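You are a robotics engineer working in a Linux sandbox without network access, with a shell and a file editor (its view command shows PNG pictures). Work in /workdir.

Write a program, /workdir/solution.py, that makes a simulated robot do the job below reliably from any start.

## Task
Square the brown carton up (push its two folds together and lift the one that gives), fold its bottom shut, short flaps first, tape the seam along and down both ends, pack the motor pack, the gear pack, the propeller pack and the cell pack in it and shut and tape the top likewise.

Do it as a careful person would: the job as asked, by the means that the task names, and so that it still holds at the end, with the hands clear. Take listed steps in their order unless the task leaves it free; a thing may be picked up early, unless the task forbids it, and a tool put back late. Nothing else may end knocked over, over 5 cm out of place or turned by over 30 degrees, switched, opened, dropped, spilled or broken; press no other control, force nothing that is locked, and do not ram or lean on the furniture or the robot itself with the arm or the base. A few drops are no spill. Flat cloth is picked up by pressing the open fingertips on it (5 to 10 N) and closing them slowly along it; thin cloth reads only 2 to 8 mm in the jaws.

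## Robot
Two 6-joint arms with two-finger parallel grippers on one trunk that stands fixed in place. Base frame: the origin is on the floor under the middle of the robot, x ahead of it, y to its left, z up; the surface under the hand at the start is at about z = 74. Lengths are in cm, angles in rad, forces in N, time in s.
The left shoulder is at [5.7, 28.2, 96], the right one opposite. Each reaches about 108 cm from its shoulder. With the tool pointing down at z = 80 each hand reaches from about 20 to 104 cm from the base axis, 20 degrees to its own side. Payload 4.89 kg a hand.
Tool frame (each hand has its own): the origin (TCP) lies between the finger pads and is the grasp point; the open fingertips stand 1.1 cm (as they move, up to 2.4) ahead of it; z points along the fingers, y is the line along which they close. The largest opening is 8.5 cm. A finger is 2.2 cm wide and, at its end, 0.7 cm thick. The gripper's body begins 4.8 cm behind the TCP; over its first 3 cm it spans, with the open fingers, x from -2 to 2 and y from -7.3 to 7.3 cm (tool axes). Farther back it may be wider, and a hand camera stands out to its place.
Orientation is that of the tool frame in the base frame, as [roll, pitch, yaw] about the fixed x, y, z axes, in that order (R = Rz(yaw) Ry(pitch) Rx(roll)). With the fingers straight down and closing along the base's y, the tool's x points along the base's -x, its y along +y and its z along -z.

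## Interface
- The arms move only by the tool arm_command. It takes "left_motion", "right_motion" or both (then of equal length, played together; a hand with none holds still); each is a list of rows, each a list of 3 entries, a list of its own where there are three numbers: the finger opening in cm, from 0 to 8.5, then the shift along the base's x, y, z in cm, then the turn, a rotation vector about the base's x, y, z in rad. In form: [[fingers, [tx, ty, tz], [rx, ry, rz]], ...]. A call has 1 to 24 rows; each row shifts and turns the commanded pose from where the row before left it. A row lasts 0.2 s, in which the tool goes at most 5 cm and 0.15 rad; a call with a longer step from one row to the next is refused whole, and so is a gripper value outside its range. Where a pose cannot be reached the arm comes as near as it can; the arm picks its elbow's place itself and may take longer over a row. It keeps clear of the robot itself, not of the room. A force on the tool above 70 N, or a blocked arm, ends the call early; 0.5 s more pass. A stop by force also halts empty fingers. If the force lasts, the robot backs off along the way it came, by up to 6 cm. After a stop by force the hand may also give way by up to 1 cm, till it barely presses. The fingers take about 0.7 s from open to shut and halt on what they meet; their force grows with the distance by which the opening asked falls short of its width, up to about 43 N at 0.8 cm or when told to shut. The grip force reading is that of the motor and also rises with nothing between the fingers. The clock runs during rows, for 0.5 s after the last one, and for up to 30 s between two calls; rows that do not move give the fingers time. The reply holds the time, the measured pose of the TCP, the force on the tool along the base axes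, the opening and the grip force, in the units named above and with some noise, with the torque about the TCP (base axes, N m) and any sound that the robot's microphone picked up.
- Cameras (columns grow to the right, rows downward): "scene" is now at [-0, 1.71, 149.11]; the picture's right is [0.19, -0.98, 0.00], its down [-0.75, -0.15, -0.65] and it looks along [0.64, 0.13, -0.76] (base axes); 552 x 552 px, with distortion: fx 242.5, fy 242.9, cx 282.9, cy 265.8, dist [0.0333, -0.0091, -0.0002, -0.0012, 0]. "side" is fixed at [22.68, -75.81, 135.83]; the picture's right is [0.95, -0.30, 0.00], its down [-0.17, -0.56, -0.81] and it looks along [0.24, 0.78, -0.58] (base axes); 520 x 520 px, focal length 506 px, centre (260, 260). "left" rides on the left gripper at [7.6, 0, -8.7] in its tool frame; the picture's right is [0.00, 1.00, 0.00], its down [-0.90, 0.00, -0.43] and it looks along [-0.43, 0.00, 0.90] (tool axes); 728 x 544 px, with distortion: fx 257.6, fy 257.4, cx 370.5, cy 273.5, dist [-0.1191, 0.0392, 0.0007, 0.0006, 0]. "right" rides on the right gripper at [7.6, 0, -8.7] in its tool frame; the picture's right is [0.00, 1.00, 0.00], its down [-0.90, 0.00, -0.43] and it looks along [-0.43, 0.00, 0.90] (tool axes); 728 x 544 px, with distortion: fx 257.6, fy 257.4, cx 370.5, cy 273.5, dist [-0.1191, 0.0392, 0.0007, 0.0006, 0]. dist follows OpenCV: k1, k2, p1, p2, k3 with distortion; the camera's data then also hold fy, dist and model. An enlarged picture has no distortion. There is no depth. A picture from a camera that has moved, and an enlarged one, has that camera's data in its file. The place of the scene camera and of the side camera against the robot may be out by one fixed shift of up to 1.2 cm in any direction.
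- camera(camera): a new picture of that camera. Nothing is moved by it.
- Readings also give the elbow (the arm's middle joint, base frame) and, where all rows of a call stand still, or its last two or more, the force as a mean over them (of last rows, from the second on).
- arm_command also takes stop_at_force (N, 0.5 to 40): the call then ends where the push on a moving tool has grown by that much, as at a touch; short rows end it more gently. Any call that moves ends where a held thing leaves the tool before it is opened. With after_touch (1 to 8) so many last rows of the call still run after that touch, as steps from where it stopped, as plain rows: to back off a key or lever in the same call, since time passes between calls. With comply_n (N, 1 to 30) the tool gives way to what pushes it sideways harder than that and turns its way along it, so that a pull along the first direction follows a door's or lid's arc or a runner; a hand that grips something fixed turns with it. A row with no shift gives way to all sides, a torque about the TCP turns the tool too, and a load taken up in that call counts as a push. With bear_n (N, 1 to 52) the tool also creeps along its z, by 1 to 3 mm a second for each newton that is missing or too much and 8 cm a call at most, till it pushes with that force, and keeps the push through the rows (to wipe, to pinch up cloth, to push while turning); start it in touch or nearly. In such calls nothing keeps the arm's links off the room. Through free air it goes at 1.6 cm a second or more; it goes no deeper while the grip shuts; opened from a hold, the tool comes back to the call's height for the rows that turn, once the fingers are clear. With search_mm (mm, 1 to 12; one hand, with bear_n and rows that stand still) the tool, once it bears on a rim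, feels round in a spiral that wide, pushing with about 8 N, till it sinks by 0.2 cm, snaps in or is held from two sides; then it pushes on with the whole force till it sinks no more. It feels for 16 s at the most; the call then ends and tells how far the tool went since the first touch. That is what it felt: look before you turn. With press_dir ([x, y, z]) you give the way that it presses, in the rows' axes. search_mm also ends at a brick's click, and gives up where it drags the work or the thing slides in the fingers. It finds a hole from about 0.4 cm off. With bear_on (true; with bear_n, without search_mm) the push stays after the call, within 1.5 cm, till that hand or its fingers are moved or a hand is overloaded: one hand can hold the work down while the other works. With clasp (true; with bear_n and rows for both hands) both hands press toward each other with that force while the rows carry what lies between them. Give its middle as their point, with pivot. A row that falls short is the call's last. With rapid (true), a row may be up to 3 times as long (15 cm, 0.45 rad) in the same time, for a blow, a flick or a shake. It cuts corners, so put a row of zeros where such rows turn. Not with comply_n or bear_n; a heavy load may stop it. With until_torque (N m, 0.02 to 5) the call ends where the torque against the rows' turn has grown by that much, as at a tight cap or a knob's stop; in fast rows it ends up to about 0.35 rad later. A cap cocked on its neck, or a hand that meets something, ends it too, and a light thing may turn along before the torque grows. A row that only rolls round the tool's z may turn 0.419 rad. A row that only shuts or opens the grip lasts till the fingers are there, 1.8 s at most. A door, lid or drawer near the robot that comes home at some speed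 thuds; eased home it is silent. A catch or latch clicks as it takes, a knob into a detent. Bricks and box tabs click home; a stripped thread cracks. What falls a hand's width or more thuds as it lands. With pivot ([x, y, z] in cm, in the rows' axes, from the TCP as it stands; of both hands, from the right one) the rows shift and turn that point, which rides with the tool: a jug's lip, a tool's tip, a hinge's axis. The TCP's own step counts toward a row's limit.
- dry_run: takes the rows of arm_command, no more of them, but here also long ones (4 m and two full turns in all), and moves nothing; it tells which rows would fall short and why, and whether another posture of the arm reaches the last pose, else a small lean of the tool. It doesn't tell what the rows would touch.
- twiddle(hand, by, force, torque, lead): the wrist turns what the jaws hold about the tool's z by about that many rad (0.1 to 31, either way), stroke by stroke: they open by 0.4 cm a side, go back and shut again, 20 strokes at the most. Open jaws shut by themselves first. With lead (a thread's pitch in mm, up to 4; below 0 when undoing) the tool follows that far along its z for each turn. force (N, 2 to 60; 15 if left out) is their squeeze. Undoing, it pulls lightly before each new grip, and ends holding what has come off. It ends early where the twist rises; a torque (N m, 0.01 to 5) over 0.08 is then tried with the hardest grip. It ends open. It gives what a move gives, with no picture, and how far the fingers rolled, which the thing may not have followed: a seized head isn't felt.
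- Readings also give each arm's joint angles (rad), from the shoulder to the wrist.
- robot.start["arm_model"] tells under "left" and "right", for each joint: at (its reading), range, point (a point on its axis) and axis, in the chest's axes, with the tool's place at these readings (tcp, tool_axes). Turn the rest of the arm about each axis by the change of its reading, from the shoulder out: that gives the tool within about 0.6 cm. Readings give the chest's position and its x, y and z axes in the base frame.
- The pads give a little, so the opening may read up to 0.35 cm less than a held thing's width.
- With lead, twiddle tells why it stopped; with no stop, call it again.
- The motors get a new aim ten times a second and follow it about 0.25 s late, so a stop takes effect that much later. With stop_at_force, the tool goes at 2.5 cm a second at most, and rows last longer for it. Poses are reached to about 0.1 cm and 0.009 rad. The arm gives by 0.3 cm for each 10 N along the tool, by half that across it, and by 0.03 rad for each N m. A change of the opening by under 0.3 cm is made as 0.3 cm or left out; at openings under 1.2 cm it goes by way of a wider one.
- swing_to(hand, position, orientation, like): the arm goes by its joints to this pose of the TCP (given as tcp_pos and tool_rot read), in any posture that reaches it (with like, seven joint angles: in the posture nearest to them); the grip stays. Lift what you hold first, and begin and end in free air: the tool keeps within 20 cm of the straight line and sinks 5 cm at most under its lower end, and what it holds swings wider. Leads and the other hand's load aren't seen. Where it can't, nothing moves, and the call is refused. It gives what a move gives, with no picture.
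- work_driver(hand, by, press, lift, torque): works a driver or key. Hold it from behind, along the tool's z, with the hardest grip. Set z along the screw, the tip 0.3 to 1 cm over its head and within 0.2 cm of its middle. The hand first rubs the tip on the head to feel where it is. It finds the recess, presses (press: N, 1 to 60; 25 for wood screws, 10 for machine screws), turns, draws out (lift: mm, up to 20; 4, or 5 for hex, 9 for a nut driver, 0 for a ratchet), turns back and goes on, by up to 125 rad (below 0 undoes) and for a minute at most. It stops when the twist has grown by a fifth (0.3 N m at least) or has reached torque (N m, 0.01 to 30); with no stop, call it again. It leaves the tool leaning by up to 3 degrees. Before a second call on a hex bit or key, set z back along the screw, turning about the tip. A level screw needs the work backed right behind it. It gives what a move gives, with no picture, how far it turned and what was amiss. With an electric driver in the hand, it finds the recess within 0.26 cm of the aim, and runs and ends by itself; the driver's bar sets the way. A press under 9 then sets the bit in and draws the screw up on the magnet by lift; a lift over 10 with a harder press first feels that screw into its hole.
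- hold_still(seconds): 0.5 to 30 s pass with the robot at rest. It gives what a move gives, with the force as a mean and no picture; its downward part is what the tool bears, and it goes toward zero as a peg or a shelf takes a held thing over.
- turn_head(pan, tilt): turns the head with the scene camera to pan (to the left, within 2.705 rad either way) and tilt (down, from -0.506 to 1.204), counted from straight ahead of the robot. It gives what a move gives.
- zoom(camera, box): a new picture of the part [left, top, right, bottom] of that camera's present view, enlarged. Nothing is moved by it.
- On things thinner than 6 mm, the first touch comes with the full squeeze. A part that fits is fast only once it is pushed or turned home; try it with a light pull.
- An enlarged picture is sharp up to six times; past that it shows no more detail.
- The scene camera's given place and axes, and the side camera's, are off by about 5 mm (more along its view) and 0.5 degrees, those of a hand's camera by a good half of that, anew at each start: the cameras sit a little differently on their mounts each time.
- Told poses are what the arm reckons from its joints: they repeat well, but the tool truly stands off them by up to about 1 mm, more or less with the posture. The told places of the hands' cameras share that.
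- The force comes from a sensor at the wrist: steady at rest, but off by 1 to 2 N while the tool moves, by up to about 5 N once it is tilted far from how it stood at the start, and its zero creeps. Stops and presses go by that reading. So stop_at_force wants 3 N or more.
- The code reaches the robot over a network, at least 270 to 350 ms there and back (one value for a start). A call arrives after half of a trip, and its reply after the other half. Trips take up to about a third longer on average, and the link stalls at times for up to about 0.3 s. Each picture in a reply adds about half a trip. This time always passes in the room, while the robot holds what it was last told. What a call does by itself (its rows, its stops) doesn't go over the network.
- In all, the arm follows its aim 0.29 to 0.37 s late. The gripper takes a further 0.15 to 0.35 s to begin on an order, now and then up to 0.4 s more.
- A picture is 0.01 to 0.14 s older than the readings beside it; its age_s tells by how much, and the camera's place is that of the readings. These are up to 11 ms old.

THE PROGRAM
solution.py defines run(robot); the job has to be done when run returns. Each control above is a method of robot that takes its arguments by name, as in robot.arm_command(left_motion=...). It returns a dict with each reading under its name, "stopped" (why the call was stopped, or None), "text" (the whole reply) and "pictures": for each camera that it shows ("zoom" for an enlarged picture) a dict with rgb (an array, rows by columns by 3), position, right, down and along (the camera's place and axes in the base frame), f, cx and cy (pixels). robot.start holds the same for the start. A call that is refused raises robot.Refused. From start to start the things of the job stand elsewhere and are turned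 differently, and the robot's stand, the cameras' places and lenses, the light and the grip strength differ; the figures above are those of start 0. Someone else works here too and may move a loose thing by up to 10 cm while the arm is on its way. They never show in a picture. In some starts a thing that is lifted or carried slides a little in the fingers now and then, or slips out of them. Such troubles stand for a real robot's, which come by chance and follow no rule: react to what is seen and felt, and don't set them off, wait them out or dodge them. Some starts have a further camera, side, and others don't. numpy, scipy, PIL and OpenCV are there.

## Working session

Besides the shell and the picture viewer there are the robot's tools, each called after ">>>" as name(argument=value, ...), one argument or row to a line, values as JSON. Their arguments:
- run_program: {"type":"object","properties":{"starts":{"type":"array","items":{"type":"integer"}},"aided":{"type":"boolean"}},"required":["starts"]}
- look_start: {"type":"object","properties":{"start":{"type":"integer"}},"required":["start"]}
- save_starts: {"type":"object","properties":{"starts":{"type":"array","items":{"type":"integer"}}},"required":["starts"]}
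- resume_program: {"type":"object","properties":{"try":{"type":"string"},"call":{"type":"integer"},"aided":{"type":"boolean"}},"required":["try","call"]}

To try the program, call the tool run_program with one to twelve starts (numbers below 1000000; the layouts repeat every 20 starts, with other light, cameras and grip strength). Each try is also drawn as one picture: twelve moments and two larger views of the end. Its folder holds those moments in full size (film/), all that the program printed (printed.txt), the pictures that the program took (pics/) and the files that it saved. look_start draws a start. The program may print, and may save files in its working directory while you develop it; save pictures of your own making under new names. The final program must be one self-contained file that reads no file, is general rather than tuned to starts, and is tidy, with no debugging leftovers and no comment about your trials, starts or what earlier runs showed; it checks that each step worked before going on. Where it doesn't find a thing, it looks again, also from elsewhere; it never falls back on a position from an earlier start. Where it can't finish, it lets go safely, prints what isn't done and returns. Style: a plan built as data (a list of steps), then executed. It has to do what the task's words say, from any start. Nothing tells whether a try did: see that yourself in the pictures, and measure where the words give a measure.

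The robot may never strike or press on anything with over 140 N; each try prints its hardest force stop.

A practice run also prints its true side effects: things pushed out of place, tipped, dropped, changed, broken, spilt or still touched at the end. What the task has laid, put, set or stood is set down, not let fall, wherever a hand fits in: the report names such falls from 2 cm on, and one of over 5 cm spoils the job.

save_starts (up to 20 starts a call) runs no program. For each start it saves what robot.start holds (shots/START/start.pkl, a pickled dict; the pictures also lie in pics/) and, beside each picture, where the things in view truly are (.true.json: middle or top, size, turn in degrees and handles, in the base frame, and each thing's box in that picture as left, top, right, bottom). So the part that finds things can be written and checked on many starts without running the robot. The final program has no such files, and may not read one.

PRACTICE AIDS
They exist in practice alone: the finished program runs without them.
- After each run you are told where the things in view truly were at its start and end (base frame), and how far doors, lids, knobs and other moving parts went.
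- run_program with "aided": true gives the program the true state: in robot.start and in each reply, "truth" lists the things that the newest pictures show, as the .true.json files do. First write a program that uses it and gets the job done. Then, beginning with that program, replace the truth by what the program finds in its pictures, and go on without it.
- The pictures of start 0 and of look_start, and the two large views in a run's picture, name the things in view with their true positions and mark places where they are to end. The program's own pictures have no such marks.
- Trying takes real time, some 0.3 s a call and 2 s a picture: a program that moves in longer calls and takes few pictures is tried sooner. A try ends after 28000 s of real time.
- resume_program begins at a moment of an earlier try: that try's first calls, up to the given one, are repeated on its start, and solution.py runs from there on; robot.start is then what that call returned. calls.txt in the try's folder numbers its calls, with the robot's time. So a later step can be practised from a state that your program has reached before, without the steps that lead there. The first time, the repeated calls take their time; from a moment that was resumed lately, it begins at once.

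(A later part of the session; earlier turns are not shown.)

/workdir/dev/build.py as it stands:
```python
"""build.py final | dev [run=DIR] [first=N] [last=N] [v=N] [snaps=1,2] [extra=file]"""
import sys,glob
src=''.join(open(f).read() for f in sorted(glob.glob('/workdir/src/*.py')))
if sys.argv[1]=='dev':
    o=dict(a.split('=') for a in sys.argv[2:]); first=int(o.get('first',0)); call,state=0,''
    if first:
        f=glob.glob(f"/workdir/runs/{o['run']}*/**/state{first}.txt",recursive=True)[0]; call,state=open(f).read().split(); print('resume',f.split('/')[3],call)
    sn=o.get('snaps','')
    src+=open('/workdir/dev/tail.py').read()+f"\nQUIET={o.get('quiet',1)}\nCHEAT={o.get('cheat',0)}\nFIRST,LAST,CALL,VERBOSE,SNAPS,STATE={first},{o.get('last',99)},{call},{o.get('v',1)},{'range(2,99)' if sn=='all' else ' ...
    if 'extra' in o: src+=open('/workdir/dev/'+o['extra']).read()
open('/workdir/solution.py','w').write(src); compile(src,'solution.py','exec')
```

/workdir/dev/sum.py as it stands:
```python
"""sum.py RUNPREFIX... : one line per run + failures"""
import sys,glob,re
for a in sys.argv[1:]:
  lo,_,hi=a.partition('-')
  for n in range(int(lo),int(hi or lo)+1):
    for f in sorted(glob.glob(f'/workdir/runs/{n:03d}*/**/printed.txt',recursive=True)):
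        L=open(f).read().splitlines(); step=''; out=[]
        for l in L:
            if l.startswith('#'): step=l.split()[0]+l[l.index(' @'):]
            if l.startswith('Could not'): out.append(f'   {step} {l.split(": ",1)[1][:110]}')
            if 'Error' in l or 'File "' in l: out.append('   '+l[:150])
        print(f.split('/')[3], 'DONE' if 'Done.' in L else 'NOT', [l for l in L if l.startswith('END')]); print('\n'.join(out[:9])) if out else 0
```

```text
  307 697s tape:1519 r5 L[1.4 0.7 1.4]w6.05 r[1.1 -1.0 -1.2] STOP row 3 (left hand): the held thing left the tool; 
#27 put the tape gun back after the top @308 699s
  310 grasp slide -0.0 turn 0.7 fit 0.67 err [0.0 0.1 0.2]
  312 712s lay_gun_down:1473 r4 l[1.9 0.1 1.6] R[-1.4 0.0 -3.1]w2.21 STOP row 4 (right hand): the force on the tool changed
  315 see_thing tape gun [35.4 -61.3 -1.0] fit 0.38 err [0.8 0.0 1.0]
#28 check the top's tape @315 715s
  318 carton 3,4 moved [-0.1 -0.1 0.0] fit 0.44 err [-0.1 -0.2 -0.3] bbf=90 btf=90 bw=92 fbf=90 ftf=90 lbf=90 ltf=90 lw=88 rtf=90 rw=88
  320 carton 3,4 moved [-0.3 0.0 0.0] fit 0.53 err [-0.3 -0.1 -0.3] bbf=90 btf=90 bw=92 fbf=90 ftf=90 lbf=90 ltf=90 lw=88 rtf=90 rw=88
#29 take the hands clear @320 731s
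Done.
END @321 738s

start 28: the program ran to its end; ended at 772 s after 328 calls; force stops 0; side effects: none; picture: runs/060_start28/film.png
truly, at the start (base frame, cm): brown carton middle [49.0, -13.7, 74.2], turned -91.0 degrees; motor pack middle [55.6, 19.9, 75.9], turned -20.0 degrees; brown carton inside top [45.0, -13.6, 81.8], turned -91.0 degrees; gear pack middle [52.6, 11.4, 75.7], turned -20.0 degrees; propeller pack middle [67.0, 15.8, 75.6], turned -20.0 degrees; cell pack middle [63.9, 7.4, 76.0], turned -20.0 degrees; brown carton back top flap middle [57.2, -28.8, 75.1], turned to 0.0 degrees (shut 90.0, open 0.0); brown carton back wall middle [48.8, -28.7, 75.1], turned to 178.0 degrees (shut 90.0, open 0.0); brown carton right top flap middle [56.7, -31.8, 74.4], turned to -0.0 degrees (shut 90.0, open 0.0); brown carton right wall middle [48.7, -31.7, 74.4], turned to 2.0 degrees (shut 90.0, open 0.0); brown carton front top flap middle [57.4, -13.8, 74.2], turned to 0.0 degrees (shut 90.0, open 0.0); brown carton left top flap middle [57.0, -10.8, 74.8], turned to 0.0 degrees (shut 90.0, open 0.0); brown carton left wall middle [49.0, -10.7, 74.8], turned to 2.0 degrees (shut 90.0, open 0.0); brown carton back bottom flap middle [40.4, -28.6, 75.1], turned to 0.0 degrees (shut 90.0, open 0.0); brown carton right bottom flap middle [40.7, -31.6, 74.4], turned to -0.0 degrees (shut 90.0, open 0.0); brown carton front bottom flap middle [40.6, -13.6, 74.2], turned to 0.0 degrees (shut 90.0, open 0.0)
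truly, at the end (base frame, cm): brown carton middle [58.4, -27.9, 78.7], turned -127.0 degrees; motor pack middle [54.7, -19.7, 76.2], turned 54.0 degrees; brown carton inside top [52.3, -23.2, 74.8], turned -127.0 degrees; gear pack middle [49.2, -27.2, 76.0], turned -126.0 degrees; propeller pack middle [54.6, -19.7, 78.9], turned 54.0 degrees; cell pack middle [49.3, -27.2, 78.9], turned -127.0 degrees; brown carton right top flap middle [47.8, -28.8, 82.9], turned to 90.0 degrees (shut 90.0, open 0.0); brown carton right wall middle [45.6, -31.9, 78.7], turned to 87.5 degrees (shut 90.0, open 0.0)
truly, parts that move: brown carton back top flap turns from 90 (shut) to 0 (open) degrees: 0 at the start, -0.3 to 90.3 on the way, 90.3 at the end; brown carton back wall turns from 90 (shut) to 0 (open) degrees: 178 at the start, 45 to 178 on the way, 92.5 at the end; brown carton right top flap turns from 90 (shut) to 0 (open) degrees: -0 at the start, -0 to 97.5 on the way, 90 at the end; brown carton right wall turns from 90 (shut) to 0 (open) degrees: 2 at the start, 2 to 135 on the way, 87.5 at the end; brown carton front top flap turns from 90 (shut) to 0 (open) degrees: 0 at the start, -15.3 to 90.3 on the way, 90.3 at the end; brown carton left top flap turns from 90 (shut) to 0 (open) degrees: 0 at the start, 0 to 97.6 on the way, 90 at the end; brown carton left wall turns from 90 (shut) to 0 (open) degrees: 2 at the start, 2 to 135 on the way, 87.5 at the end; brown carton back bottom flap turns from 90 (shut) to 0 (open) degrees: 0 at the start, -12.6 to 90.3 on the way, 90 at the end
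.8 -1.8 -2.8]w2.20 [-11.83  -1.2   35.  ] heard: rip
  309 723s move:1055 r2 l[-0.4 1.8 9.7] R[-5.9 -1.7 -2.9]w2.20 [-11.87  -2.73  35.  ] heard: rip
  310 724s move:1055 r2 l[-0.4 2.1 9.7] R[-8.2 -1.6 -2.0]w2.20 [-11.8   -4.27  35.  ] heard: rip
  311 726s move:1055 r2 l[-0.7 2.5 9.7] R[-8.1 -1.6 -2.4]w2.20 [-11.82  -5.8   35.  ] heard: snap, rip
  313 730s move:1055 r7 l[-1.2 1.6 9.5] R[-1.2 -1.2 -6.1]w2.20 [-15.82   4.    55.  ] heard: snap
#27 put the tape gun back after the top @314 732s
  316 grasp slide 0.0 turn 0.3 fit 0.68 err [0.0 -0.0 0.0]
  321 see_thing tape gun [52.2 -57.0 -19.6] fit 0.53 err [0.6 0.1 -0.4]
#28 check the top's tape @321 747s
  324 carton 3,4 moved [0.2 0.1 0.7] fit 0.42 err [0.2 0.2 0.2] bbf=90 btf=90 bw=92 fbf=90 ftf=90 lbf=90 ltf=90 lw=88 rbf=90 rtf=90 rw=88
  326 carton 3,4 moved [0.2 -0.1 -0.0] fit 0.38 err [0.1 -0.0 -0.5] bbf=90 btf=90 bw=92 fbf=90 ftf=90 lbf=90 ltf=90 lw=88 rbf=90 rtf=90 rw=88
#29 take the hands clear @326 763s
Done.
END @328 771s

start 29: the program ran to its end; ended at 764 s after 324 calls; force stops 0; side effects: none; picture: runs/060_start29/film.png
truly, at the start (base frame, cm): brown carton middle [51.3, -16.1, 74.2], turned -83.0 degrees; motor pack middle [59.0, 3.3, 75.9], turned 160.0 degrees; brown carton inside top [47.4, -16.6, 81.8], turned -83.0 degrees; gear pack middle [62.1, 11.8, 75.7], turned 160.0 degrees; propeller pack middle [47.7, 7.5, 75.6], turned 160.0 degrees; cell pack middle [50.8, 15.9, 76.0], turned 160.0 degrees; brown carton back wall middle [53.1, -31.0, 75.1], turned to 178.0 degrees (shut 90.0, open 0.0); brown carton back top flap middle [61.4, -30.0, 75.1], turned to 0.0 degrees (shut 90.0, open 0.0); brown carton back bottom flap middle [44.8, -32.0, 75.1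], turned to 0.0 degrees (shut 90.0, open 0.0); brown carton front top flap middle [59.6, -15.1, 74.2], turned to 0.0 degrees (shut 90.0, open 0.0); brown carton left wall middle [50.9, -13.1, 74.8], turned to 2.0 degrees (shut 90.0, open 0.0); brown carton left top flap middle [58.9, -12.1, 74.8], turned to 0.0 degrees (shut 90.0, open 0.0); brown carton front bottom flap middle [43.0, -17.1, 74.2], turned to 0.0 degrees (shut 90.0, open 0.0); brown carton left bottom flap middle [43.0, -14.1, 74.8], turned to 0.0 degrees (shut 90.0, open 0.0); packing tray middle [54.9, 9.6, 74.7], turned 70.0 degrees; carton leaflet middle [84.0, -22.4, 87.3], turned -91.0 degrees
truly, at the end (base frame, cm): brown carton middle [57.0, -26.6, 78.7], turned -124.0 degrees; motor pack middle [53.3, -18.3, 76.2], turned -126.0 degrees; brown carton inside top [50.6, -22.3, 74.8], turned -124.0 degrees; gear pack middle [47.9, -25.8, 76.0], turned 53.0 degrees; propeller pack middle [53.4, -18.3, 78.9], turned -126.0 degrees; cell pack middle [47.8, -25.7, 78.9], turned 54.0 degrees; brown carton right top flap middle [46.5, -28.2, 82.9], turned to 89.8 degrees (shut 90.0, open 0.0); brown carton right wall middle [44.5, -31.5, 78.7], turned to 87.6 degrees (shut 90.0, open 0.0)
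truly, parts that move: brown carton back wall turns from 90 (shut) to 0 (open) degrees: 178 at the start, 45 to 178 on the way, 92.4 at the end; brown carton back top flap turns from 90 (shut) to 0 (open) degrees: 0 at the start, 0 to 90.1 on the way, 90.1 at the end; brown carton back bottom flap turns from 90 (shut) to 0 (open) degrees: 0 at the start, -13.5 to 90.3 on the way, 90 at the end; brown carton front top flap turns from 90 (shut) to 0 (open) degrees: 0 at the start, -15.1 to 90.3 on the way, 90.1 at the end; brown carton left wall turns from 90 (shut) to 0 (open) degrees: 2 at the start, 2 to 135 on the way, 87.6 at the end; brown carton left top flap turns from 90 (shut) to 0 (open) degrees: 0 at the start, -0.6 to 91.5 on the way, 89.8 at the end; brown carton front bottom flap turns from 90 (shut) to 0 (open) degrees: 0 at the start, 0 to 90.3 on the way, 90 at the end; brown carton left bottom flap turns from 90 (shut) to 0 (open) degrees: 0 at the start, 0 to 90.8 on the way, 89.7 at the end
4 13.0] R[-5.2 -3.5 -0.2]w2.21 [-11.83  -1.2   35.  ] heard: rip
  306 717s move:1055 r2 l[-0.9 0.4 12.8] R[-6.4 -3.2 0.4]w2.21 [-11.64  -2.73  35.  ] heard: rip
  307 718s move:1055 r2 l[-0.9 0.6 13.1] R[-6.5 -2.7 0.7]w2.21 [-11.64  -4.27  35.  ] heard: rip
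  308 720s move:1055 r2 l[-1.0 0.4 13.1] R[-5.9 -2.8 0.0]w2.21 [-11.63  -5.8   35.  ] heard: snap, rip
  310 724s move:1055 r7 l[-1.3 0.2 12.8] R[-1.4 -2.9 -1.8]w2.21 [-15.63   4.    55.  ] heard: snap
#27 put the tape gun back after the top @311 726s
  313 grasp slide -0.0 turn 0.1 fit 0.61 err [0.0 -0.0 0.0]
  318 see_thing tape gun [48.5 -69.8 26.9] fit 0.44 err [0.5 0.8 -2.9]
#28 check the top's tape @318 741s
  321 carton 3,4 moved [0.7 0.1 0.3] fit 0.39 err [0.5 -0.1 0.1] bbf=90 btf=90 bw=92 fbf=90 ftf=90 lbf=90 ltf=90 lw=88 rtf=90 rw=88
  323 carton 3,4 moved [0.0 0.1 -0.0] fit 0.28 err [-0.1 -0.0 -0.2] bbf=90 btf=90 bw=92 fbf=90 ftf=90 lbf=90 ltf=90 lw=88 rtf=90 rw=88
#29 take the hands clear @323 757s
Done.
END @324 764s

start 31: the program ran to its end; ended at 752 s after 323 calls; force stops 0; side effects: none; picture: runs/060_start31/film.png
truly, at the start (base frame, cm): brown carton middle [52.7, -28.2, 74.2], turned -90.0 degrees; motor pack middle [71.9, 9.3, 75.9], turned -117.0 degrees; brown carton inside top [48.8, -28.2, 81.8], turned -90.0 degrees; gear pack middle [63.9, 13.4, 75.7], turned -117.0 degrees; propeller pack middle [66.5, -1.4, 75.6], turned -117.0 degrees; cell pack middle [58.5, 2.7, 76.0], turned -117.0 degrees; carton leaflet middle [75.8, -32.9, 87.3], turned -88.0 degrees; brown carton back top flap middle [61.2, -43.1, 75.1], turned to 0.0 degrees (shut 90.0, open 0.0); brown carton right top flap middle [60.9, -46.1, 74.4], turned to -0.0 degrees (shut 90.0, open 0.0); brown carton back wall middle [52.8, -43.2, 75.1], turned to 178.0 degrees (shut 90.0, open 0.0); brown carton right wall middle [52.9, -46.2, 74.4], turned to 2.0 degrees (shut 90.0, open 0.0); brown carton front top flap middle [61.1, -28.1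, 74.2], turned to 0.0 degrees (shut 90.0, open 0.0); brown carton left top flap middle [60.7, -25.1, 74.8], turned to 0.0 degrees (shut 90.0, open 0.0); blue tape gun middle [53.1, -64.8, 76.9], turned 11.0 degrees; packing tray middle [65.2, 6.0, 74.7], turned 153.0 degrees; brown carton back bottom flap middle [44.5, -43.3, 75.1], turned to 0.0 degrees (shut 90.0, open 0.0)
truly, at the end (base frame, cm): brown carton middle [54.6, -28.9, 78.7], turned -124.0 degrees; motor pack middle [50.6, -21.3, 76.2], turned -124.0 degrees; brown carton inside top [48.2, -24.7, 74.8], turned -124.0 degrees; gear pack middle [45.5, -28.9, 76.0], turned -123.0 degrees; propeller pack middle [50.5, -21.3, 78.9], turned -123.0 degrees; cell pack middle [45.5, -29.0, 78.9], turned -123.0 degrees; brown carton right top flap middle [44.1, -30.6, 82.9], turned to 89.9 degrees (shut 90.0, open 0.0); brown carton right wall middle [42.1, -33.8, 78.7], turned to 87.6 degrees (shut 90.0, open 0.0); brown carton front top flap middle [51.4, -26.8, 83.3], turned to 90.2 degrees (shut 90.0, open 0.0); brown carton back top flap middle [44.6, -23.1, 83.3], turned to 90.1 degrees (shut 90.0, open 0.0)
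truly, parts that move: brown carton back top flap turns from 90 (shut) to 0 (open) degrees: 0 at the start, 0 to 90.1 on the way, 90.1 at the end; brown carton right top flap turns from 90 (shut) to 0 (open) degrees: -0 at the start, -0 to 96.3 on the way, 89.9 at the end; brown carton back wall turns from 90 (shut) to 0 (open) degrees: 178 at the start, 45 to 178 on the way, 92.4 at the end; brown carton right wall turns from 90 (shut) to 0 (open) degrees: 2 at the start, 2 to 135 on the way, 87.6 at the end; brown carton front top flap turns from 90 (shut) to 0 (open) degrees: 0 at the start, -16.2 to 90.3 on the way, 90.2 at the end; brown carton left top flap turns from 90 (shut) to 0 (open) degrees: 0 at the start, 0 to 96.4 on the way, 89.9 at the end; brown carton back bottom flap turns from 90 (shut) to 0 (open) degrees: 0 at the start, -13.3 to 90.3 on the way, 90 at the end; brown carton left wall turns from 90 (shut) to 0 (open) degrees: 2 at the start, 2 to 135 on the way, 87.6 at the end
6 -3.9]w2.19 [-12.18  -1.2   35.  ] heard: rip
  305 704s move:1055 r2 l[1.2 -0.9 11.6] R[-4.6 -1.5 -2.3]w2.19 [-11.84  -2.73  35.  ] heard: rip
  306 706s move:1055 r2 l[1.3 -1.2 11.3] R[-4.3 -2.2 -2.5]w2.19 [-11.83  -4.27  35.  ] heard: rip
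  307 707s move:1055 r2 l[1.6 -0.9 11.8] R[-3.7 -1.9 -2.4]w2.19 [-11.82  -5.8   35.  ] heard: snap, rip
  309 711s move:1055 r7 l[1.0 -1.6 11.3] R[1.1 -1.2 -5.1]w2.19 [-15.82   4.    55.  ] heard: snap
#27 put the tape gun back after the top @310 713s
  312 grasp slide 0.0 turn -0.2 fit 0.59 err [0.0 -0.0 -0.1]
  317 see_thing tape gun [43.7 -70.0 15.3] fit 0.46 err [0.9 0.7 -2.3]
#28 check the top's tape @317 729s
  320 carton 3,4 moved [-0.1 0.1 0.7] fit 0.46 err [-0.1 0.0 -0.0] bbf=90 btf=90 bw=92 fbf=90 ftf=90 lbf=90 ltf=90 lw=88 rbf=90 rtf=90 rw=88
  322 carton 3,4 moved [-0.4 0.0 1.0] fit 0.47 err [-0.4 -0.1 0.3] bbf=90 btf=90 bw=92 fbf=90 ftf=90 lbf=90 ltf=90 lw=88 rbf=90 rtf=90 rw=88
#29 take the hands clear @322 745s
Done.
END @323 752s

start 34: the program ran to its end; ended at 734 s after 321 calls; force stops 0; side effects: none; picture: runs/060_start34/film.png
truly, at the start (base frame, cm): brown carton middle [46.3, -21.3, 74.2], turned -83.0 degrees; motor pack middle [54.5, 1.5, 75.9], turned 136.0 degrees; brown carton inside top [42.4, -21.7, 81.8], turned -83.0 degrees; gear pack middle [60.7, 8.0, 75.7], turned 136.0 degrees; propeller pack middle [45.9, 9.9, 75.6], turned 136.0 degrees; cell pack middle [52.1, 16.3, 76.0], turned 136.0 degrees; packing tray middle [53.3, 8.9, 74.7], turned 46.0 degrees; brown carton back top flap middle [56.5, -35.1, 75.1], turned to 0.0 degrees (shut 90.0, open 0.0); brown carton back wall middle [48.2, -36.1, 75.1], turned to 178.0 degrees (shut 90.0, open 0.0); brown carton front top flap middle [54.6, -20.2, 74.2], turned to 0.0 degrees (shut 90.0, open 0.0); brown carton left top flap middle [53.9, -17.3, 74.8], turned to 0.0 degrees (shut 90.0, open 0.0); brown carton left wall middle [45.9, -18.3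, 74.8], turned to 2.0 degrees (shut 90.0, open 0.0); brown carton back bottom flap middle [39.8, -37.2, 75.1], turned to 0.0 degrees (shut 90.0, open 0.0); brown carton front bottom flap middle [38.0, -22.3, 74.2], turned to 0.0 degrees (shut 90.0, open 0.0); brown carton left bottom flap middle [38.0, -19.3, 74.8], turned to 0.0 degrees (shut 90.0, open 0.0); blue tape gun middle [51.5, -61.3, 76.9], turned -1.0 degrees
truly, at the end (base frame, cm): brown carton middle [58.3, -33.0, 78.7], turned -127.0 degrees; motor pack middle [54.9, -24.7, 76.2], turned -128.0 degrees; brown carton inside top [52.1, -28.4, 74.8], turned -127.0 degrees; gear pack middle [49.1, -32.0, 76.0], turned 52.0 degrees; propeller pack middle [55.0, -24.6, 78.9], turned -128.0 degrees; cell pack middle [49.1, -32.0, 78.9], turned 52.0 degrees; brown carton right top flap middle [47.7, -34.1, 82.9], turned to 89.9 degrees (shut 90.0, open 0.0); brown carton right wall middle [45.6, -37.3, 78.7], turned to 87.6 degrees (shut 90.0, open 0.0); brown carton front top flap middle [55.2, -30.7, 83.3], turned to 90.3 degrees (shut 90.0, open 0.0); brown carton back top flap middle [48.7, -26.6, 83.3], turned to 90.3 degrees (shut 90.0, open 0.0)
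truly, parts that move: brown carton back top flap turns from 90 (shut) to 0 (open) degrees: 0 at the start, 0 to 90.3 on the way, 90.3 at the end; brown carton back wall turns from 90 (shut) to 0 (open) degrees: 178 at the start, 45 to 178 on the way, 92.4 at the end; brown carton front top flap turns from 90 (shut) to 0 (open) degrees: 0 at the start, -14.4 to 90.3 on the way, 90.3 at the end; brown carton left top flap turns from 90 (shut) to 0 (open) degrees: 0 at the start, 0 to 95.4 on the way, 89.9 at the end; brown carton left wall turns from 90 (shut) to 0 (open) degrees: 2 at the start, 2 to 135 on the way, 87.6 at the end; brown carton back bottom flap turns from 90 (shut) to 0 (open) degrees: 0 at the start, -13 to 90.3 on the way, 90 at the end; brown carton front bottom flap turns from 90 (shut) to 0 (open) degrees: 0 at the start, 0 to 90.3 on the way, 90 at the end; brown carton left bottom flap turns from 90 (shut) to 0 (open) degrees: 0 at the start, 0 to 94.5 on the way, 89.7 at the end
eard: rip
  304 691s move:1055 r2 l[3.9 2.3 14.4] R[-6.2 -4.0 -5.4]w2.18 [-11.48  -5.8   35.  ] heard: snap, rip
  306 695s move:1055 r7 l[2.9 1.8 14.4] R[-0.1 -3.4 -8.9]w2.18 [-15.48   4.    55.  ] heard: snap
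  307 697s tape:1519 r5 L[2.7 0.5 -0.3]w6.03 r[0.1 -3.7 -8.8] STOP row 3 (left hand): the held thing left the tool; 
#27 put the tape gun back after the top @308 698s
  310 grasp slide 0.0 turn 1.5 fit 0.58 err [0.1 0.0 0.2]
  312 710s lay_gun_down:1473 r4 l[2.8 0.9 0.7] R[1.6 0.3 0.6]w2.18 STOP row 4 (right hand): the force on the tool changed
  315 see_thing tape gun [41.3 -63.3 0.7] fit 0.45 err [0.9 0.1 0.3]
#28 check the top's tape @315 713s
  318 carton 3,4 moved [0.5 -0.0 -0.3] fit 0.41 err [0.3 -0.1 0.2] bbf=90 btf=90 bw=92 fbf=90 ftf=90 lbf=90 ltf=90 lw=88 rbf=90 rtf=90 rw=88
  320 carton 3,4 moved [-0.2 0.2 -0.3] fit 0.40 err [-0.3 0.1 0.2] bbf=90 btf=90 bw=92 fbf=90 ftf=90 lbf=90 ltf=90 lw=88 rbf=90 rtf=90 rw=88
#29 take the hands clear @320 728s
Done.
END @321 734s

start 39: the program ran to its end; ended at 729 s after 315 calls; force stops 0; side effects: none; picture: runs/060_start39/film.png
truly, at the start (base frame, cm): brown carton middle [53.2, -9.6, 74.2], turned -72.0 degrees; motor pack middle [59.4, 26.5, 75.9], turned -117.0 degrees; brown carton inside top [49.4, -10.8, 81.8], turned -72.0 degrees; gear pack middle [51.4, 30.6, 75.7], turned -117.0 degrees; propeller pack middle [54.0, 15.8, 75.6], turned -117.0 degrees; cell pack middle [45.9, 19.9, 76.0], turned -117.0 degrees; brown carton back top flap middle [65.7, -21.4, 75.1], turned to 0.0 degrees (shut 90.0, open 0.0); brown carton back wall middle [57.7, -23.9, 75.1], turned to 178.0 degrees (shut 90.0, open 0.0); packing tray middle [52.7, 23.2, 74.7], turned 153.0 degrees; brown carton back bottom flap middle [49.7, -26.5, 75.1], turned to 0.0 degrees (shut 90.0, open 0.0); blue tape gun middle [51.5, -48.0, 76.9], turned -14.0 degrees; brown carton front top flap middle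 [61.2, -7.1, 74.2], turned to 0.0 degrees (shut 90.0, open 0.0); brown carton left top flap middle [59.9, -4.4, 74.8], turned to 0.0 degrees (shut 90.0, open 0.0); brown carton left wall middle [52.3, -6.8, 74.8], turned to 2.0 degrees (shut 90.0, open 0.0); brown carton front bottom flap middle [45.2, -12.2, 74.2], turned to 0.0 degrees (shut 90.0, open 0.0); brown carton left bottom flap middle [44.7, -9.2, 74.8], turned to 0.0 degrees (shut 90.0, open 0.0)
truly, at the end (base frame, cm): brown carton middle [56.7, -21.1, 78.7], turned -117.0 degrees; motor pack middle [51.9, -13.2, 76.2], turned -117.0 degrees; brown carton inside top [49.8, -17.6, 74.8], turned -117.0 degrees; gear pack middle [47.5, -21.7, 76.0], turned -117.0 degrees; propeller pack middle [51.9, -13.1, 78.9], turned -117.0 degrees; cell pack middle [47.5, -21.7, 78.9], turned -118.0 degrees; brown carton right top flap middle [46.5, -24.0, 82.9], turned to 89.9 degrees (shut 90.0, open 0.0)
truly, parts that move: brown carton back top flap turns from 90 (shut) to 0 (open) degrees: 0 at the start, 0 to 90.2 on the way, 90.2 at the end; brown carton back wall turns from 90 (shut) to 0 (open) degrees: 178 at the start, 45 to 178 on the way, 92.4 at the end; brown carton back bottom flap turns from 90 (shut) to 0 (open) degrees: 0 at the start, -14.6 to 90.3 on the way, 90 at the end; brown carton front top flap turns from 90 (shut) to 0 (open) degrees: 0 at the start, -15.6 to 90.3 on the way, 90.2 at the end; brown carton left top flap turns from 90 (shut) to 0 (open) degrees: 0 at the start, -0.2 to 93.6 on the way, 89.9 at the end; brown carton left wall turns from 90 (shut) to 0 (open) degrees: 2 at the start, 2 to 135 on the way, 87.6 at the end; brown carton front bottom flap turns from 90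 (shut) to 0 (open) degrees: 0 at the start, 0 to 90.3 on the way, 90 at the end; brown carton left bottom flap turns from 90 (shut) to 0 (open) degrees: 0 at the start, 0 to 90 on the way, 89.7 at the end
 13.8] R[-5.9 0.9 -3.5]w2.21 [-11.85  -1.2   35.  ] heard: rip
  297 684s move:1055 r2 l[-1.3 3.3 14.0] R[-4.0 0.7 -3.8]w2.21 [-11.86  -2.73  35.  ] heard: rip
  298 685s move:1055 r2 l[-1.4 3.3 14.2] R[-6.3 1.6 -2.4]w2.21 [-11.8   -4.27  35.  ] heard: rip
  299 687s move:1055 r2 l[-1.3 3.3 14.1] R[-6.5 1.2 -2.7]w2.21 [-11.83  -5.8   35.  ] heard: snap, rip
  301 691s move:1055 r7 l[-2.0 3.0 13.9] R[0.3 0.7 -6.0]w2.21 [-15.83   4.    55.  ] heard: snap
#27 put the tape gun back after the top @302 693s
  304 grasp slide 0.4 turn 2.7 fit 0.63 err [0.1 0.0 0.1]
  309 see_thing tape gun [41.7 -47.5 -15.1] fit 0.51 err [0.2 0.1 0.1]
#28 check the top's tape @309 707s
  312 carton 3,4 moved [0.3 0.3 0.7] fit 0.39 err [0.4 0.1 -0.3] bbf=90 btf=90 bw=92 ftf=90 lbf=90 ltf=90 lw=88 rbf=90 rtf=90 rw=88
  314 carton 3,4 moved [-0.4 0.0 1.3] fit 0.36 err [-0.3 -0.2 0.3] bbf=90 btf=90 bw=92 fbf=90 ftf=90 lbf=90 ltf=90 lw=88 rbf=90 rtf=90 rw=88
#29 take the hands clear @314 722s
Done.
END @315 729s

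start 45: the program ran to its end; ended at 772 s after 329 calls; force stops 0; side effects: none; picture: runs/060_start45/film.png
truly, at the start (base frame, cm): brown carton middle [46.5, -19.2, 74.2], turned -87.0 degrees; motor pack middle [47.3, 16.5, 75.9], turned -15.0 degrees; brown carton inside top [42.5, -19.3, 81.8], turned -87.0 degrees; gear pack middle [45.0, 7.8, 75.7], turned -15.0 degrees; propeller pack middle [58.9, 13.4, 75.6], turned -15.0 degrees; cell pack middle [56.7, 4.7, 76.0], turned -15.0 degrees; brown carton back top flap middle [55.5, -33.8, 75.1], turned to 0.0 degrees (shut 90.0, open 0.0); brown carton back wall middle [47.2, -34.1, 75.1], turned to 178.0 degrees (shut 90.0, open 0.0); packing tray middle [52.0, 10.6, 74.7], turned -105.0 degrees; brown carton back bottom flap middle [38.8, -34.5, 75.1], turned to 0.0 degrees (shut 90.0, open 0.0); brown carton front top flap middle [54.9, -18.8, 74.2], turned to 0.0 degrees (shut 90.0, open 0.0); brown carton left top flap middle [54.3, -15.8, 74.8], turned to 0.0 degrees (shut 90.0, open 0.0); brown carton left wall middle [46.4, -16.2, 74.8], turned to 2.0 degrees (shut 90.0, open 0.0); carton leaflet middle [82.3, -18.4, 87.3], turned -82.0 degrees; blue tape gun middle [52.9, -63.1, 76.9], turned -25.0 degrees; brown carton front bottom flap middle [38.1, -19.5, 74.2], turned to 0.0 degrees (shut 90.0, open 0.0)
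truly, at the end (base frame, cm): brown carton middle [57.3, -28.0, 78.7], turned -126.0 degrees; brown carton inside top [51.1, -23.5, 74.8], turned -126.0 degrees; gear pack middle [48.2, -27.7, 76.0], turned -123.0 degrees; cell pack middle [48.3, -27.7, 78.9], turned -123.0 degrees; brown carton right top flap middle [46.9, -29.1, 82.9], turned to 89.9 degrees (shut 90.0, open 0.0); brown carton right wall middle [44.8, -32.3, 78.7], turned to 88.8 degrees (shut 90.0, open 0.0)
truly, parts that move: brown carton back top flap turns from 90 (shut) to 0 (open) degrees: 0 at the start, 0 to 90.3 on the way, 90 at the end; brown carton back wall turns from 90 (shut) to 0 (open) degrees: 178 at the start, 45 to 178 on the way, 91.2 at the end; brown carton back bottom flap turns from 90 (shut) to 0 (open) degrees: 0 at the start, -14.3 to 90.3 on the way, 90 at the end; brown carton front top flap turns from 90 (shut) to 0 (open) degrees: 0 at the start, -17.1 to 90.3 on the way, 90.2 at the end; brown carton left top flap turns from 90 (shut) to 0 (open) degrees: 0 at the start, 0 to 91.3 on the way, 89.9 at the end; brown carton left wall turns from 90 (shut) to 0 (open) degrees: 2 at the start, 2 to 135 on the way, 88.8 at the end; brown carton front bottom flap turns from 90 (shut) to 0 (open) degrees: 0 at the start, 0 to 90.3 on the way, 90 at the end; brown carton left bottom flap turns from 90 (shut) to 0 (open) degrees: 0 at the start, 0 to 90 on the way, 89.7 at the end
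2.2] R[-6.1 -1.5 0.2]w2.20 [-11.61  -2.73  35.  ] heard: rip
  311 725s move:1055 r2 l[1.4 4.7 12.1] R[-6.4 -1.7 1.2]w2.20 [-11.57  -4.27  35.  ] heard: rip
  312 727s move:1055 r2 l[1.2 4.2 12.4] R[-6.0 -1.6 -0.2]w2.20 [-11.55  -5.8   35.  ] heard: snap, rip
  314 731s move:1055 r7 l[0.7 3.9 11.7] R[-2.0 -1.7 -2.0]w2.20 [-15.55   4.    55.  ] heard: snap
  315 732s tape:1519 r5 L[3.7 0.5 -2.1]w5.88 r[-1.5 -0.9 -2.2] STOP row 3 (left hand): the held thing left the tool; 
#27 put the tape gun back after the top @316 734s
  318 grasp slide 0.1 turn 0.8 fit 0.63 err [0.0 -0.1 -0.0]
  323 see_thing tape gun [42.8 -60.6 -25.1] fit 0.52 err [0.8 0.0 0.1]
#28 check the top's tape @323 748s
  326 carton 3,4 moved [0.1 0.5 1.7] fit 0.43 err [0.0 0.4 0.7] bbf=90 btf=90 bw=91 fbf=90 ftf=90 lbf=90 ltf=90 lw=89
  328 carton 3,4 moved [-0.1 0.1 2.3] fit 0.41 err [-0.3 -0.0 1.4] bbf=90 btf=90 bw=91 fbf=90 ftf=90 lbf=90 ltf=90 lw=89 rtf=90 rw=89
#29 take the hands clear @328 764s
Done.
END @329 772s
```

```bash
cd /workdir; python3 dev/sum.py 60; grep -h "slide [1-9]\|slide -[1-9]" runs/060*/printed.txt | head -20
```

```text
060_start20 DONE ['END @331 762s']
060_start21 DONE ['END @328 777s']
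060_start23 DONE ['END @312 732s']
060_start24 DONE ['END @341 816s']
060_start26 DONE ['END @314 739s']
060_start27 DONE ['END @321 738s']
060_start28 DONE ['END @328 771s']
060_start29 DONE ['END @324 764s']
060_start31 DONE ['END @323 752s']
060_start34 DONE ['END @321 734s']
060_start39 DONE ['END @315 729s']
060_start45 DONE ['END @329 772s']
```

View /workdir/runs/060_start45/film.png

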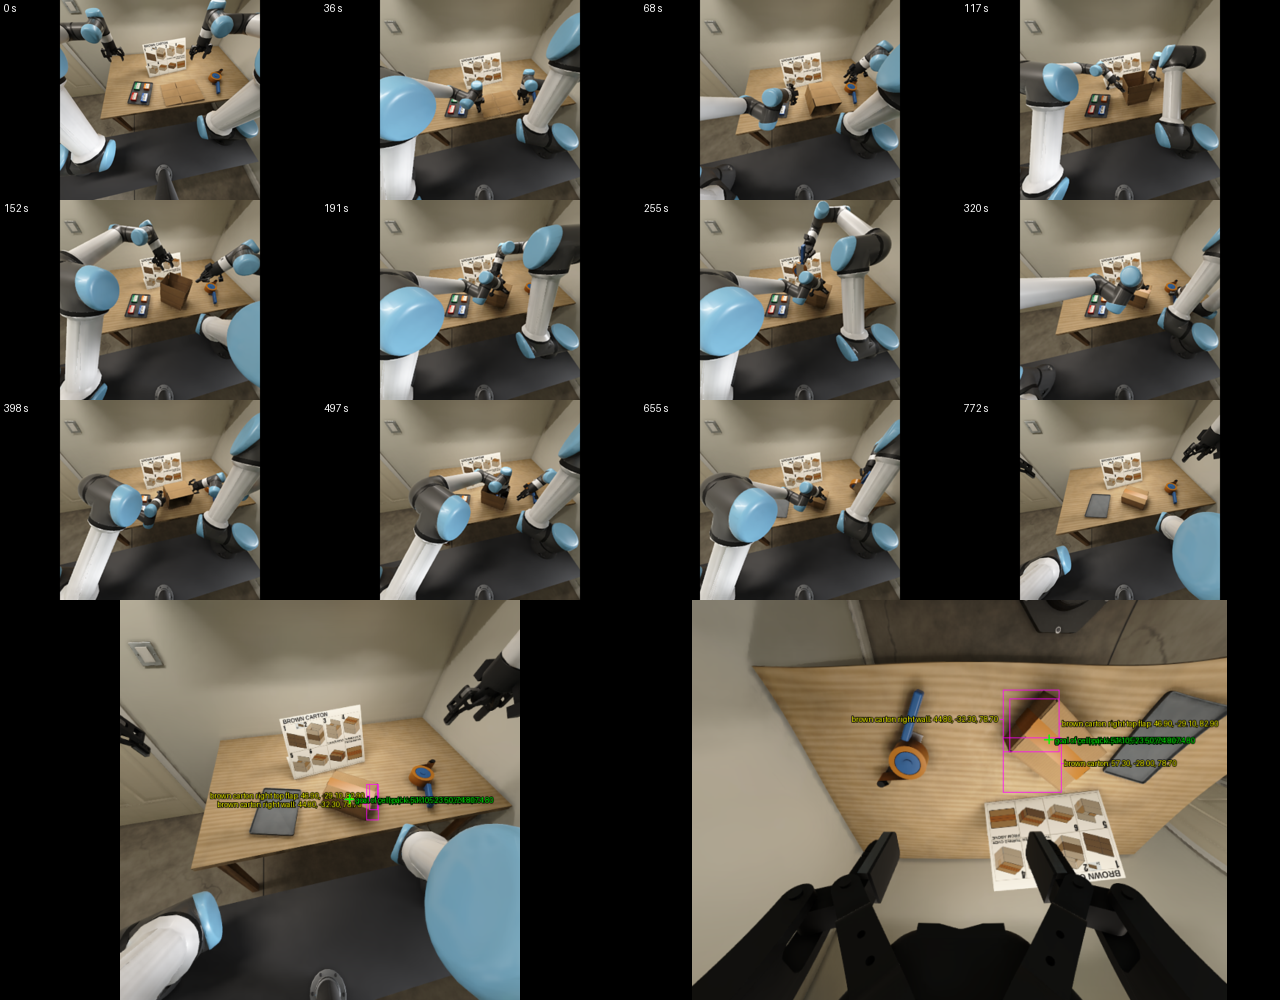

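```bash
cd /workdir; python3 dev/build.py final; cp -r src /tmp/src_060; mkdir -p backup; cp -r src backup/src_060; wc -l solution.py
```

```text
1666 solution.py
```

>>> run_program(
  starts=[50,53],
)

```text
start 50: the program ran to its end; ended at 771 s after 338 calls; force stops 0; side effects: none; picture: runs/061_start50/film.png
truly, at the start (base frame, cm): brown carton middle [52.4, -9.2, 74.2], turned -82.0 degrees; motor pack middle [52.7, 19.3, 75.9], turned 49.0 degrees; brown carton inside top [48.5, -9.7, 81.8], turned -82.0 degrees; gear pack middle [59.5, 13.4, 75.7], turned 49.0 degrees; propeller pack middle [60.6, 28.4, 75.6], turned 49.0 degrees; cell pack middle [67.4, 22.5, 76.0], turned 49.0 degrees; packing tray middle [60.0, 20.9, 74.7], turned -41.0 degrees; brown carton back top flap middle [62.7, -22.9, 75.1], turned to 0.0 degrees (shut 90.0, open 0.0); brown carton back wall middle [54.4, -24.1, 75.1], turned to 178.0 degrees (shut 90.0, open 0.0); brown carton back bottom flap middle [46.1, -25.2, 75.1], turned to 0.0 degrees (shut 90.0, open 0.0); brown carton front top flap middle [60.7, -8.1, 74.2], turned to 0.0 degrees (shut 90.0, open 0.0); brown carton left top flap middle [59.9, -5.1, 74.8], turned to 0.0 degrees (shut 90.0, open 0.0); brown carton left wall middle [52.0, -6.2, 74.8], turned to 2.0 degrees (shut 90.0, open 0.0); brown carton front bottom flap middle [44.1, -10.4, 74.2], turned to 0.0 degrees (shut 90.0, open 0.0); brown carton left bottom flap middle [44.1, -7.3, 74.8], turned to 0.0 degrees (shut 90.0, open 0.0); blue tape gun middle [72.5, -56.1, 76.9], turned 3.0 degrees
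truly, at the end (base frame, cm): brown carton middle [61.6, -25.1, 78.8], turned -126.0 degrees; motor pack middle [58.0, -16.7, 76.2], turned 52.0 degrees; brown carton inside top [55.4, -20.5, 74.8], turned -126.0 degrees; gear pack middle [52.3, -24.1, 76.0], turned 53.0 degrees; propeller pack middle [61.4, 25.5, 75.6], turned 49.0 degrees; cell pack middle [67.3, 22.5, 76.0], turned 49.0 degrees; brown carton right top flap middle [48.9, -29.4, 86.7], turned to -0.0 degrees (shut 90.0, open 0.0); brown carton right wall middle [48.9, -29.4, 78.8], turned to 87.6 degrees (shut 90.0, open 0.0); brown carton front top flap middle [61.6, -25.0, 87.1], turned to 0.6 degrees (shut 90.0, open 0.0); brown carton back top flap middle [48.9, -16.5, 87.1], turned to 0.9 degrees (shut 90.0, open 0.0); brown carton right bottom flap middle [51.1, -26.3, 74.6], turned to 89.7 degrees (shut 90.0, open 0.0); brown carton back wall middle [48.8, -16.5, 78.7], turned to 92.4 degrees (shut 90.0, open 0.0); packing tray middle [60.0, 20.9, 74.7], turned -41.0 degrees; brown carton front bottom flap middle [58.5, -22.8, 74.2], turned to 89.9 degrees (shut 90.0, open 0.0); brown carton back bottom flap middle [51.9, -18.8, 74.2], turned to 89.9 degrees (shut 90.0, open 0.0); brown carton left top flap middle [61.5, -12.1, 86.7], turned to 0.0 degrees (shut 90.0, open 0.0)
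truly, parts that move: brown carton back top flap turns from 90 (shut) to 0 (open) degrees: 0 at the start, 0 to 9.8 on the way, 0.9 at the end; brown carton back wall turns from 90 (shut) to 0 (open) degrees: 178 at the start, 45 to 178 on the way, 92.4 at the end; brown carton back bottom flap turns from 90 (shut) to 0 (open) degrees: 0 at the start, -13.5 to 90.3 on the way, 89.9 at the end; brown carton front top flap turns from 90 (shut) to 0 (open) degrees: 0 at the start, 0 to 2.4 on the way, 0.6 at the end; brown carton left top flap turns from 90 (shut) to 0 (open) degrees: 0 at the start, 0 to 0 on the way, 0 at the end; brown carton left wall turns from 90 (shut) to 0 (open) degrees: 2 at the start, 2 to 135 on the way, 87.6 at the end; brown carton front bottom flap turns from 90 (shut) to 0 (open) degrees: 0 at the start, 0 to 90.3 on the way, 89.9 at the end; brown carton left bottom flap turns from 90 (shut) to 0 (open) degrees: 0 at the start, 0 to 90.3 on the way, 89.7 at the end
Could not check the bottom's tape: the tape is missing on the left seam.
Could not tape the bottom: the right hand fell short of its way.
Could not pack the propeller pack: the fingers met something on their way to the propeller pack.
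Could not pack the propeller pack: the fingers met something on their way to the propeller pack.
Could not pack the propeller pack: the fingers met something on their way to the propeller pack.
Could not pack the propeller pack: the fingers met something on their way to the propeller pack.
Not done: pack the propeller pack; pack the cell pack; fold the top's short flaps; fold the top's long flaps; see where the top's seam lies; take the tape gun for the top; tape the top; put the tape gun back after the top; check the top's tape; take the hands clear.

start 53: the program ran to its end; ended at 818 s after 342 calls; force stops 0; side effects: none; picture: runs/061_start53/film.png
truly, at the start (base frame, cm): brown carton middle [48.3, -24.2, 74.2], turned -89.0 degrees; motor pack middle [36.5, 12.5, 75.9], turned 27.0 degrees; brown carton inside top [44.3, -24.2, 81.8], turned -89.0 degrees; gear pack middle [40.6, 4.5, 75.7], turned 27.0 degrees; propeller pack middle [47.1, 18.0, 75.6], turned 27.0 degrees; cell pack middle [51.3, 10.1, 76.0], turned 27.0 degrees; brown carton back wall middle [48.4, -39.2, 75.1], turned to 178.0 degrees (shut 90.0, open 0.0); brown carton back top flap middle [56.8, -39.1, 75.1], turned to 0.0 degrees (shut 90.0, open 0.0); brown carton back bottom flap middle [40.0, -39.2, 75.1], turned to 0.0 degrees (shut 90.0, open 0.0); blue tape gun middle [46.5, -55.8, 76.9], turned -18.0 degrees; packing tray middle [43.9, 11.3, 74.7], turned -63.0 degrees; brown carton left wall middle [48.3, -21.2, 74.8], turned to 2.0 degrees (shut 90.0, open 0.0); brown carton front top flap middle [56.7, -24.1, 74.2], turned to 0.0 degrees (shut 90.0, open 0.0); brown carton front bottom flap middle [39.9, -24.2, 74.2], turned to 0.0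 degrees (shut 90.0, open 0.0); brown carton left top flap middle [56.3, -21.1, 74.8], turned to 0.0 degrees (shut 90.0, open 0.0); brown carton left bottom flap middle [40.3, -21.2, 74.8], turned to 0.0 degrees (shut 90.0, open 0.0)
truly, at the end (base frame, cm): brown carton middle [51.7, -28.2, 78.7], turned -126.0 degrees; motor pack middle [47.9, -20.7, 76.2], turned 56.0 degrees; brown carton inside top [45.5, -23.7, 74.8], turned -126.0 degrees; gear pack middle [42.8, -28.1, 76.0], turned 55.0 degrees; propeller pack middle [47.8, -20.7, 78.9], turned 55.0 degrees; cell pack middle [42.8, -28.0, 78.9], turned 56.0 degrees; brown carton right top flap middle [41.2, -29.5, 82.9], turned to 89.9 degrees (shut 90.0, open 0.0); brown carton front top flap middle [48.6, -26.0, 83.3], turned to 90.2 degrees (shut 90.0, open 0.0); brown carton right wall middle [39.1, -32.7, 78.7], turned to 87.5 degrees (shut 90.0, open 0.0); blue tape gun middle [46.5, -56.0, 76.9], turned -18.0 degrees
truly, parts that move: brown carton back wall turns from 90 (shut) to 0 (open) degrees: 178 at the start, 45 to 178 on the way, 92.5 at the end; brown carton back top flap turns from 90 (shut) to 0 (open) degrees: 0 at the start, 0 to 90.2 on the way, 90.2 at the end; brown carton back bottom flap turns from 90 (shut) to 0 (open) degrees: 0 at the start, -13.7 to 90.3 on the way, 90 at the end; brown carton left wall turns from 90 (shut) to 0 (open) degrees: 2 at the start, 2 to 135 on the way, 87.5 at the end; brown carton front top flap turns from 90 (shut) to 0 (open) degrees: 0 at the start, -16.5 to 90.3 on the way, 90.2 at the end; brown carton front bottom flap turns from 90 (shut) to 0 (open) degrees: 0 at the start, 0 to 90.3 on the way, 90 at the end; brown carton left top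 flap turns from 90 (shut) to 0 (open) degrees: 0 at the start, 0 to 95.6 on the way, 89.9 at the end; brown carton left bottom flap turns from 90 (shut) to 0 (open) degrees: 0 at the start, 0 to 93.7 on the way, 89.7 at the end
Could not pack the gear pack: what the left hand held has slipped out.
Done.
```

```bash
cd /workdir; ls runs/061_start50/pics | grep png | tr '\n' ' '; grep -n "camera" runs/061_start50/calls.txt | cut -c1-80 | head -70 | tr '\n' ';'; cat dev/i3.py; cat dev/mont.py
```

```text
000_left.png 000_right.png 000_scene.png 000_side.png 005_scene.png 006_left.png 007_right.png 010_left.png 011_right.png 030_left.png 031_right.png 043_left.png 044_right.png 056_left.png 057_right.png 068_left.png 069_right.png 084_left.png 085_right.png 089_right.png 093_right.png 099_right.png 151_right.png 157_right.png 160_left.png 165_left.png 166_right.png 169_right.png 173_right.png 177_right.png 189_right.png 194_right.png 201_left.png 202_right.png 205_right.png 209_right.png 213_right.png 219_right.png 268_right.png 273_right.png 276_left.png 280_right.png 282_left.png 283_right.png 291_left.png 292_right.png 302_left.png 303_right.png 312_left.png 313_right.png 320_left.png 321_right.png 325_left.png 327_left.png 341_left.png 354_left.png 360_left.png 362_left.png 364_left.png 370_left.png 377_left.png 4:4 7.9 s camera;5:5 8.6 s camera;6:6 9.3 s camera;8:8 32.8 s camera;9:9 33.5 s camera;22:22 75.4 s camera;23:23 76.0 s camera;32:32 101.8 s camera;33:33 102.5 s camera;42:42 124.5 s camera;43:43 125.2 s camera;51:51 144.6 s camera;52:52 145.3 s camera;64:64 173.4 s camera;65:65 174.1 s camera;68:68 185.6 s camera;72:72 194.5 s camera;77:77 208.2 s camera;123:123 283.1 s camera;128:128 294.9 s camera;131:131 304.6 s camera;135:135 310.5 s camera;136:136 311.2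 s camera;139:139 320.4 s camera;142:142 330.4 s camera;146:146 340.0 s camera;156:156 366.4 s camera;161:161 377.4 s camera;167:167 390.2 s camera;168:168 390.8 s camera;171:171 400.0 s camera;174:174 411.1 s camera;178:178 419.9 s camera;183:183 433.9 s camera;229:229 508.1 s camera;234:234 519.5 s camera;237:237 529.3 s camera;240:240 537.9 s camera;242:242 542.2 s camera;243:243 542.9 s camera;251:251 562.6 s camera;252:252 563.3 s camera;261:261 590.3 s camera;262:262 590.9 s camera;270:270 611.7 s camera;271:271 612.4 s camera;278:278 626.6 s camera;279:279 627.2 s camera;282:282 638.0 s camera;284:284 644.7 s camera;297:297 682.5 s camera;309:309 715.3 s camera;315:315 725.7 s camera;317:317 731.1 s camera;319:319 736.9 s camera;325:325 747.3 s camera;331:331 757.5 s camera;exec(open('/workdir/dev/vis.py').read())
def tapeviews(run):
    out=[]
    for f in sorted(glob.glob(f'/workdir/runs/{run}/see*.pkl')):
        d=pickle.load(open(f,'rb'))
        if d['who']=='carton' and d['args']==(3,8,0.8,0.15): out.append(f)
    return out
def show(f,k=1.0):
    d=loadsee(f); pose,turns,folds=d['carton']; c=Carton(pose,turns,folds); v=d['V'][0]
    top=top_of(c.find([v],*d['args'])[0],c.height); end=1 if carried(np.linalg.inv(top),v.position)[0]>0 else -1
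    img=(v.rgb*255).astype(np.uint8); o=''
    for part, points in (("seam", [(end * x, 0, 0) for x in (1,3.5,6,8.5)]), ("end", [(end * 10.7, 0, -z) for z in (2.2,3.1,4)])):
        P=[carried(top, np.array(points) + Y * y) for y in (-5,-1.2,0,1.2,5)]
        left,*lane,right=(v.shades(p) for p in P); r,b=(np.array(lane)-(left+right)/2).transpose(1,0,2); o+=f' {part} {np.median(r,0)} {np.median(b,0)}'+(' MISSING' if np.any(((r>0.07)|(b>0.15)).sum(0)<2) else '')
        for u,w in v.pixels(np.vstack(P)): cv2.circle(img,(int(u),int(w)),2,(0,0,255),-1)
    u,w=v.pixels(carried(top,vec(end*5,0,0))).astype(int); u=np.clip(u,170,558); w=np.clip(w,170,374)
    print(f.split('/')[3],f[-7:-4],end,o); return img[w-170:w+170,u-170:u+170]
if __name__=='__main__':
    ims=[]
    for run,sel in (('058_start0',(1,3)),('058_start7',(1,3,5,7)),('058_start14',(0,1)),('058_start12',(0,1,2,3))):
        F=tapeviews(run); ims+=[show(F[i]) for i in sel]
    save(ims,4)
import sys
from PIL import Image, ImageDraw
def mont(files,out,cols=2,w=None):
    ims=[Image.open(f).convert('RGB') for f in files]
    if w: ims=[i.resize((w,int(i.height*w/i.width)),Image.LANCZOS) for i in ims]
    W=max(i.width for i in ims); H=max(i.height for i in ims)
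    rows=(len(ims)+cols-1)//cols
    m=Image.new('RGB',(W*cols,H*rows))
    for k,(i,f) in enumerate(zip(ims,files)):
        ImageDraw.Draw(i).text((3,3),f.split('/')[-1],fill=(255,255,0))
        m.paste(i,((k%cols)*W,(k//cols)*H))
    m.save(out)
if __name__=='__main__':
    mont(sys.argv[3:],'/workdir/pics/m.png',int(sys.argv[1]),int(sys.argv[2]) or None)
```

```bash
cd /workdir; P=runs/061_start50/pics; python3 dev/mont.py 2 0 $P/160_left.png $P/276_left.png $P/362_left.png $P/364_left.png
```

```text
(no output)
```

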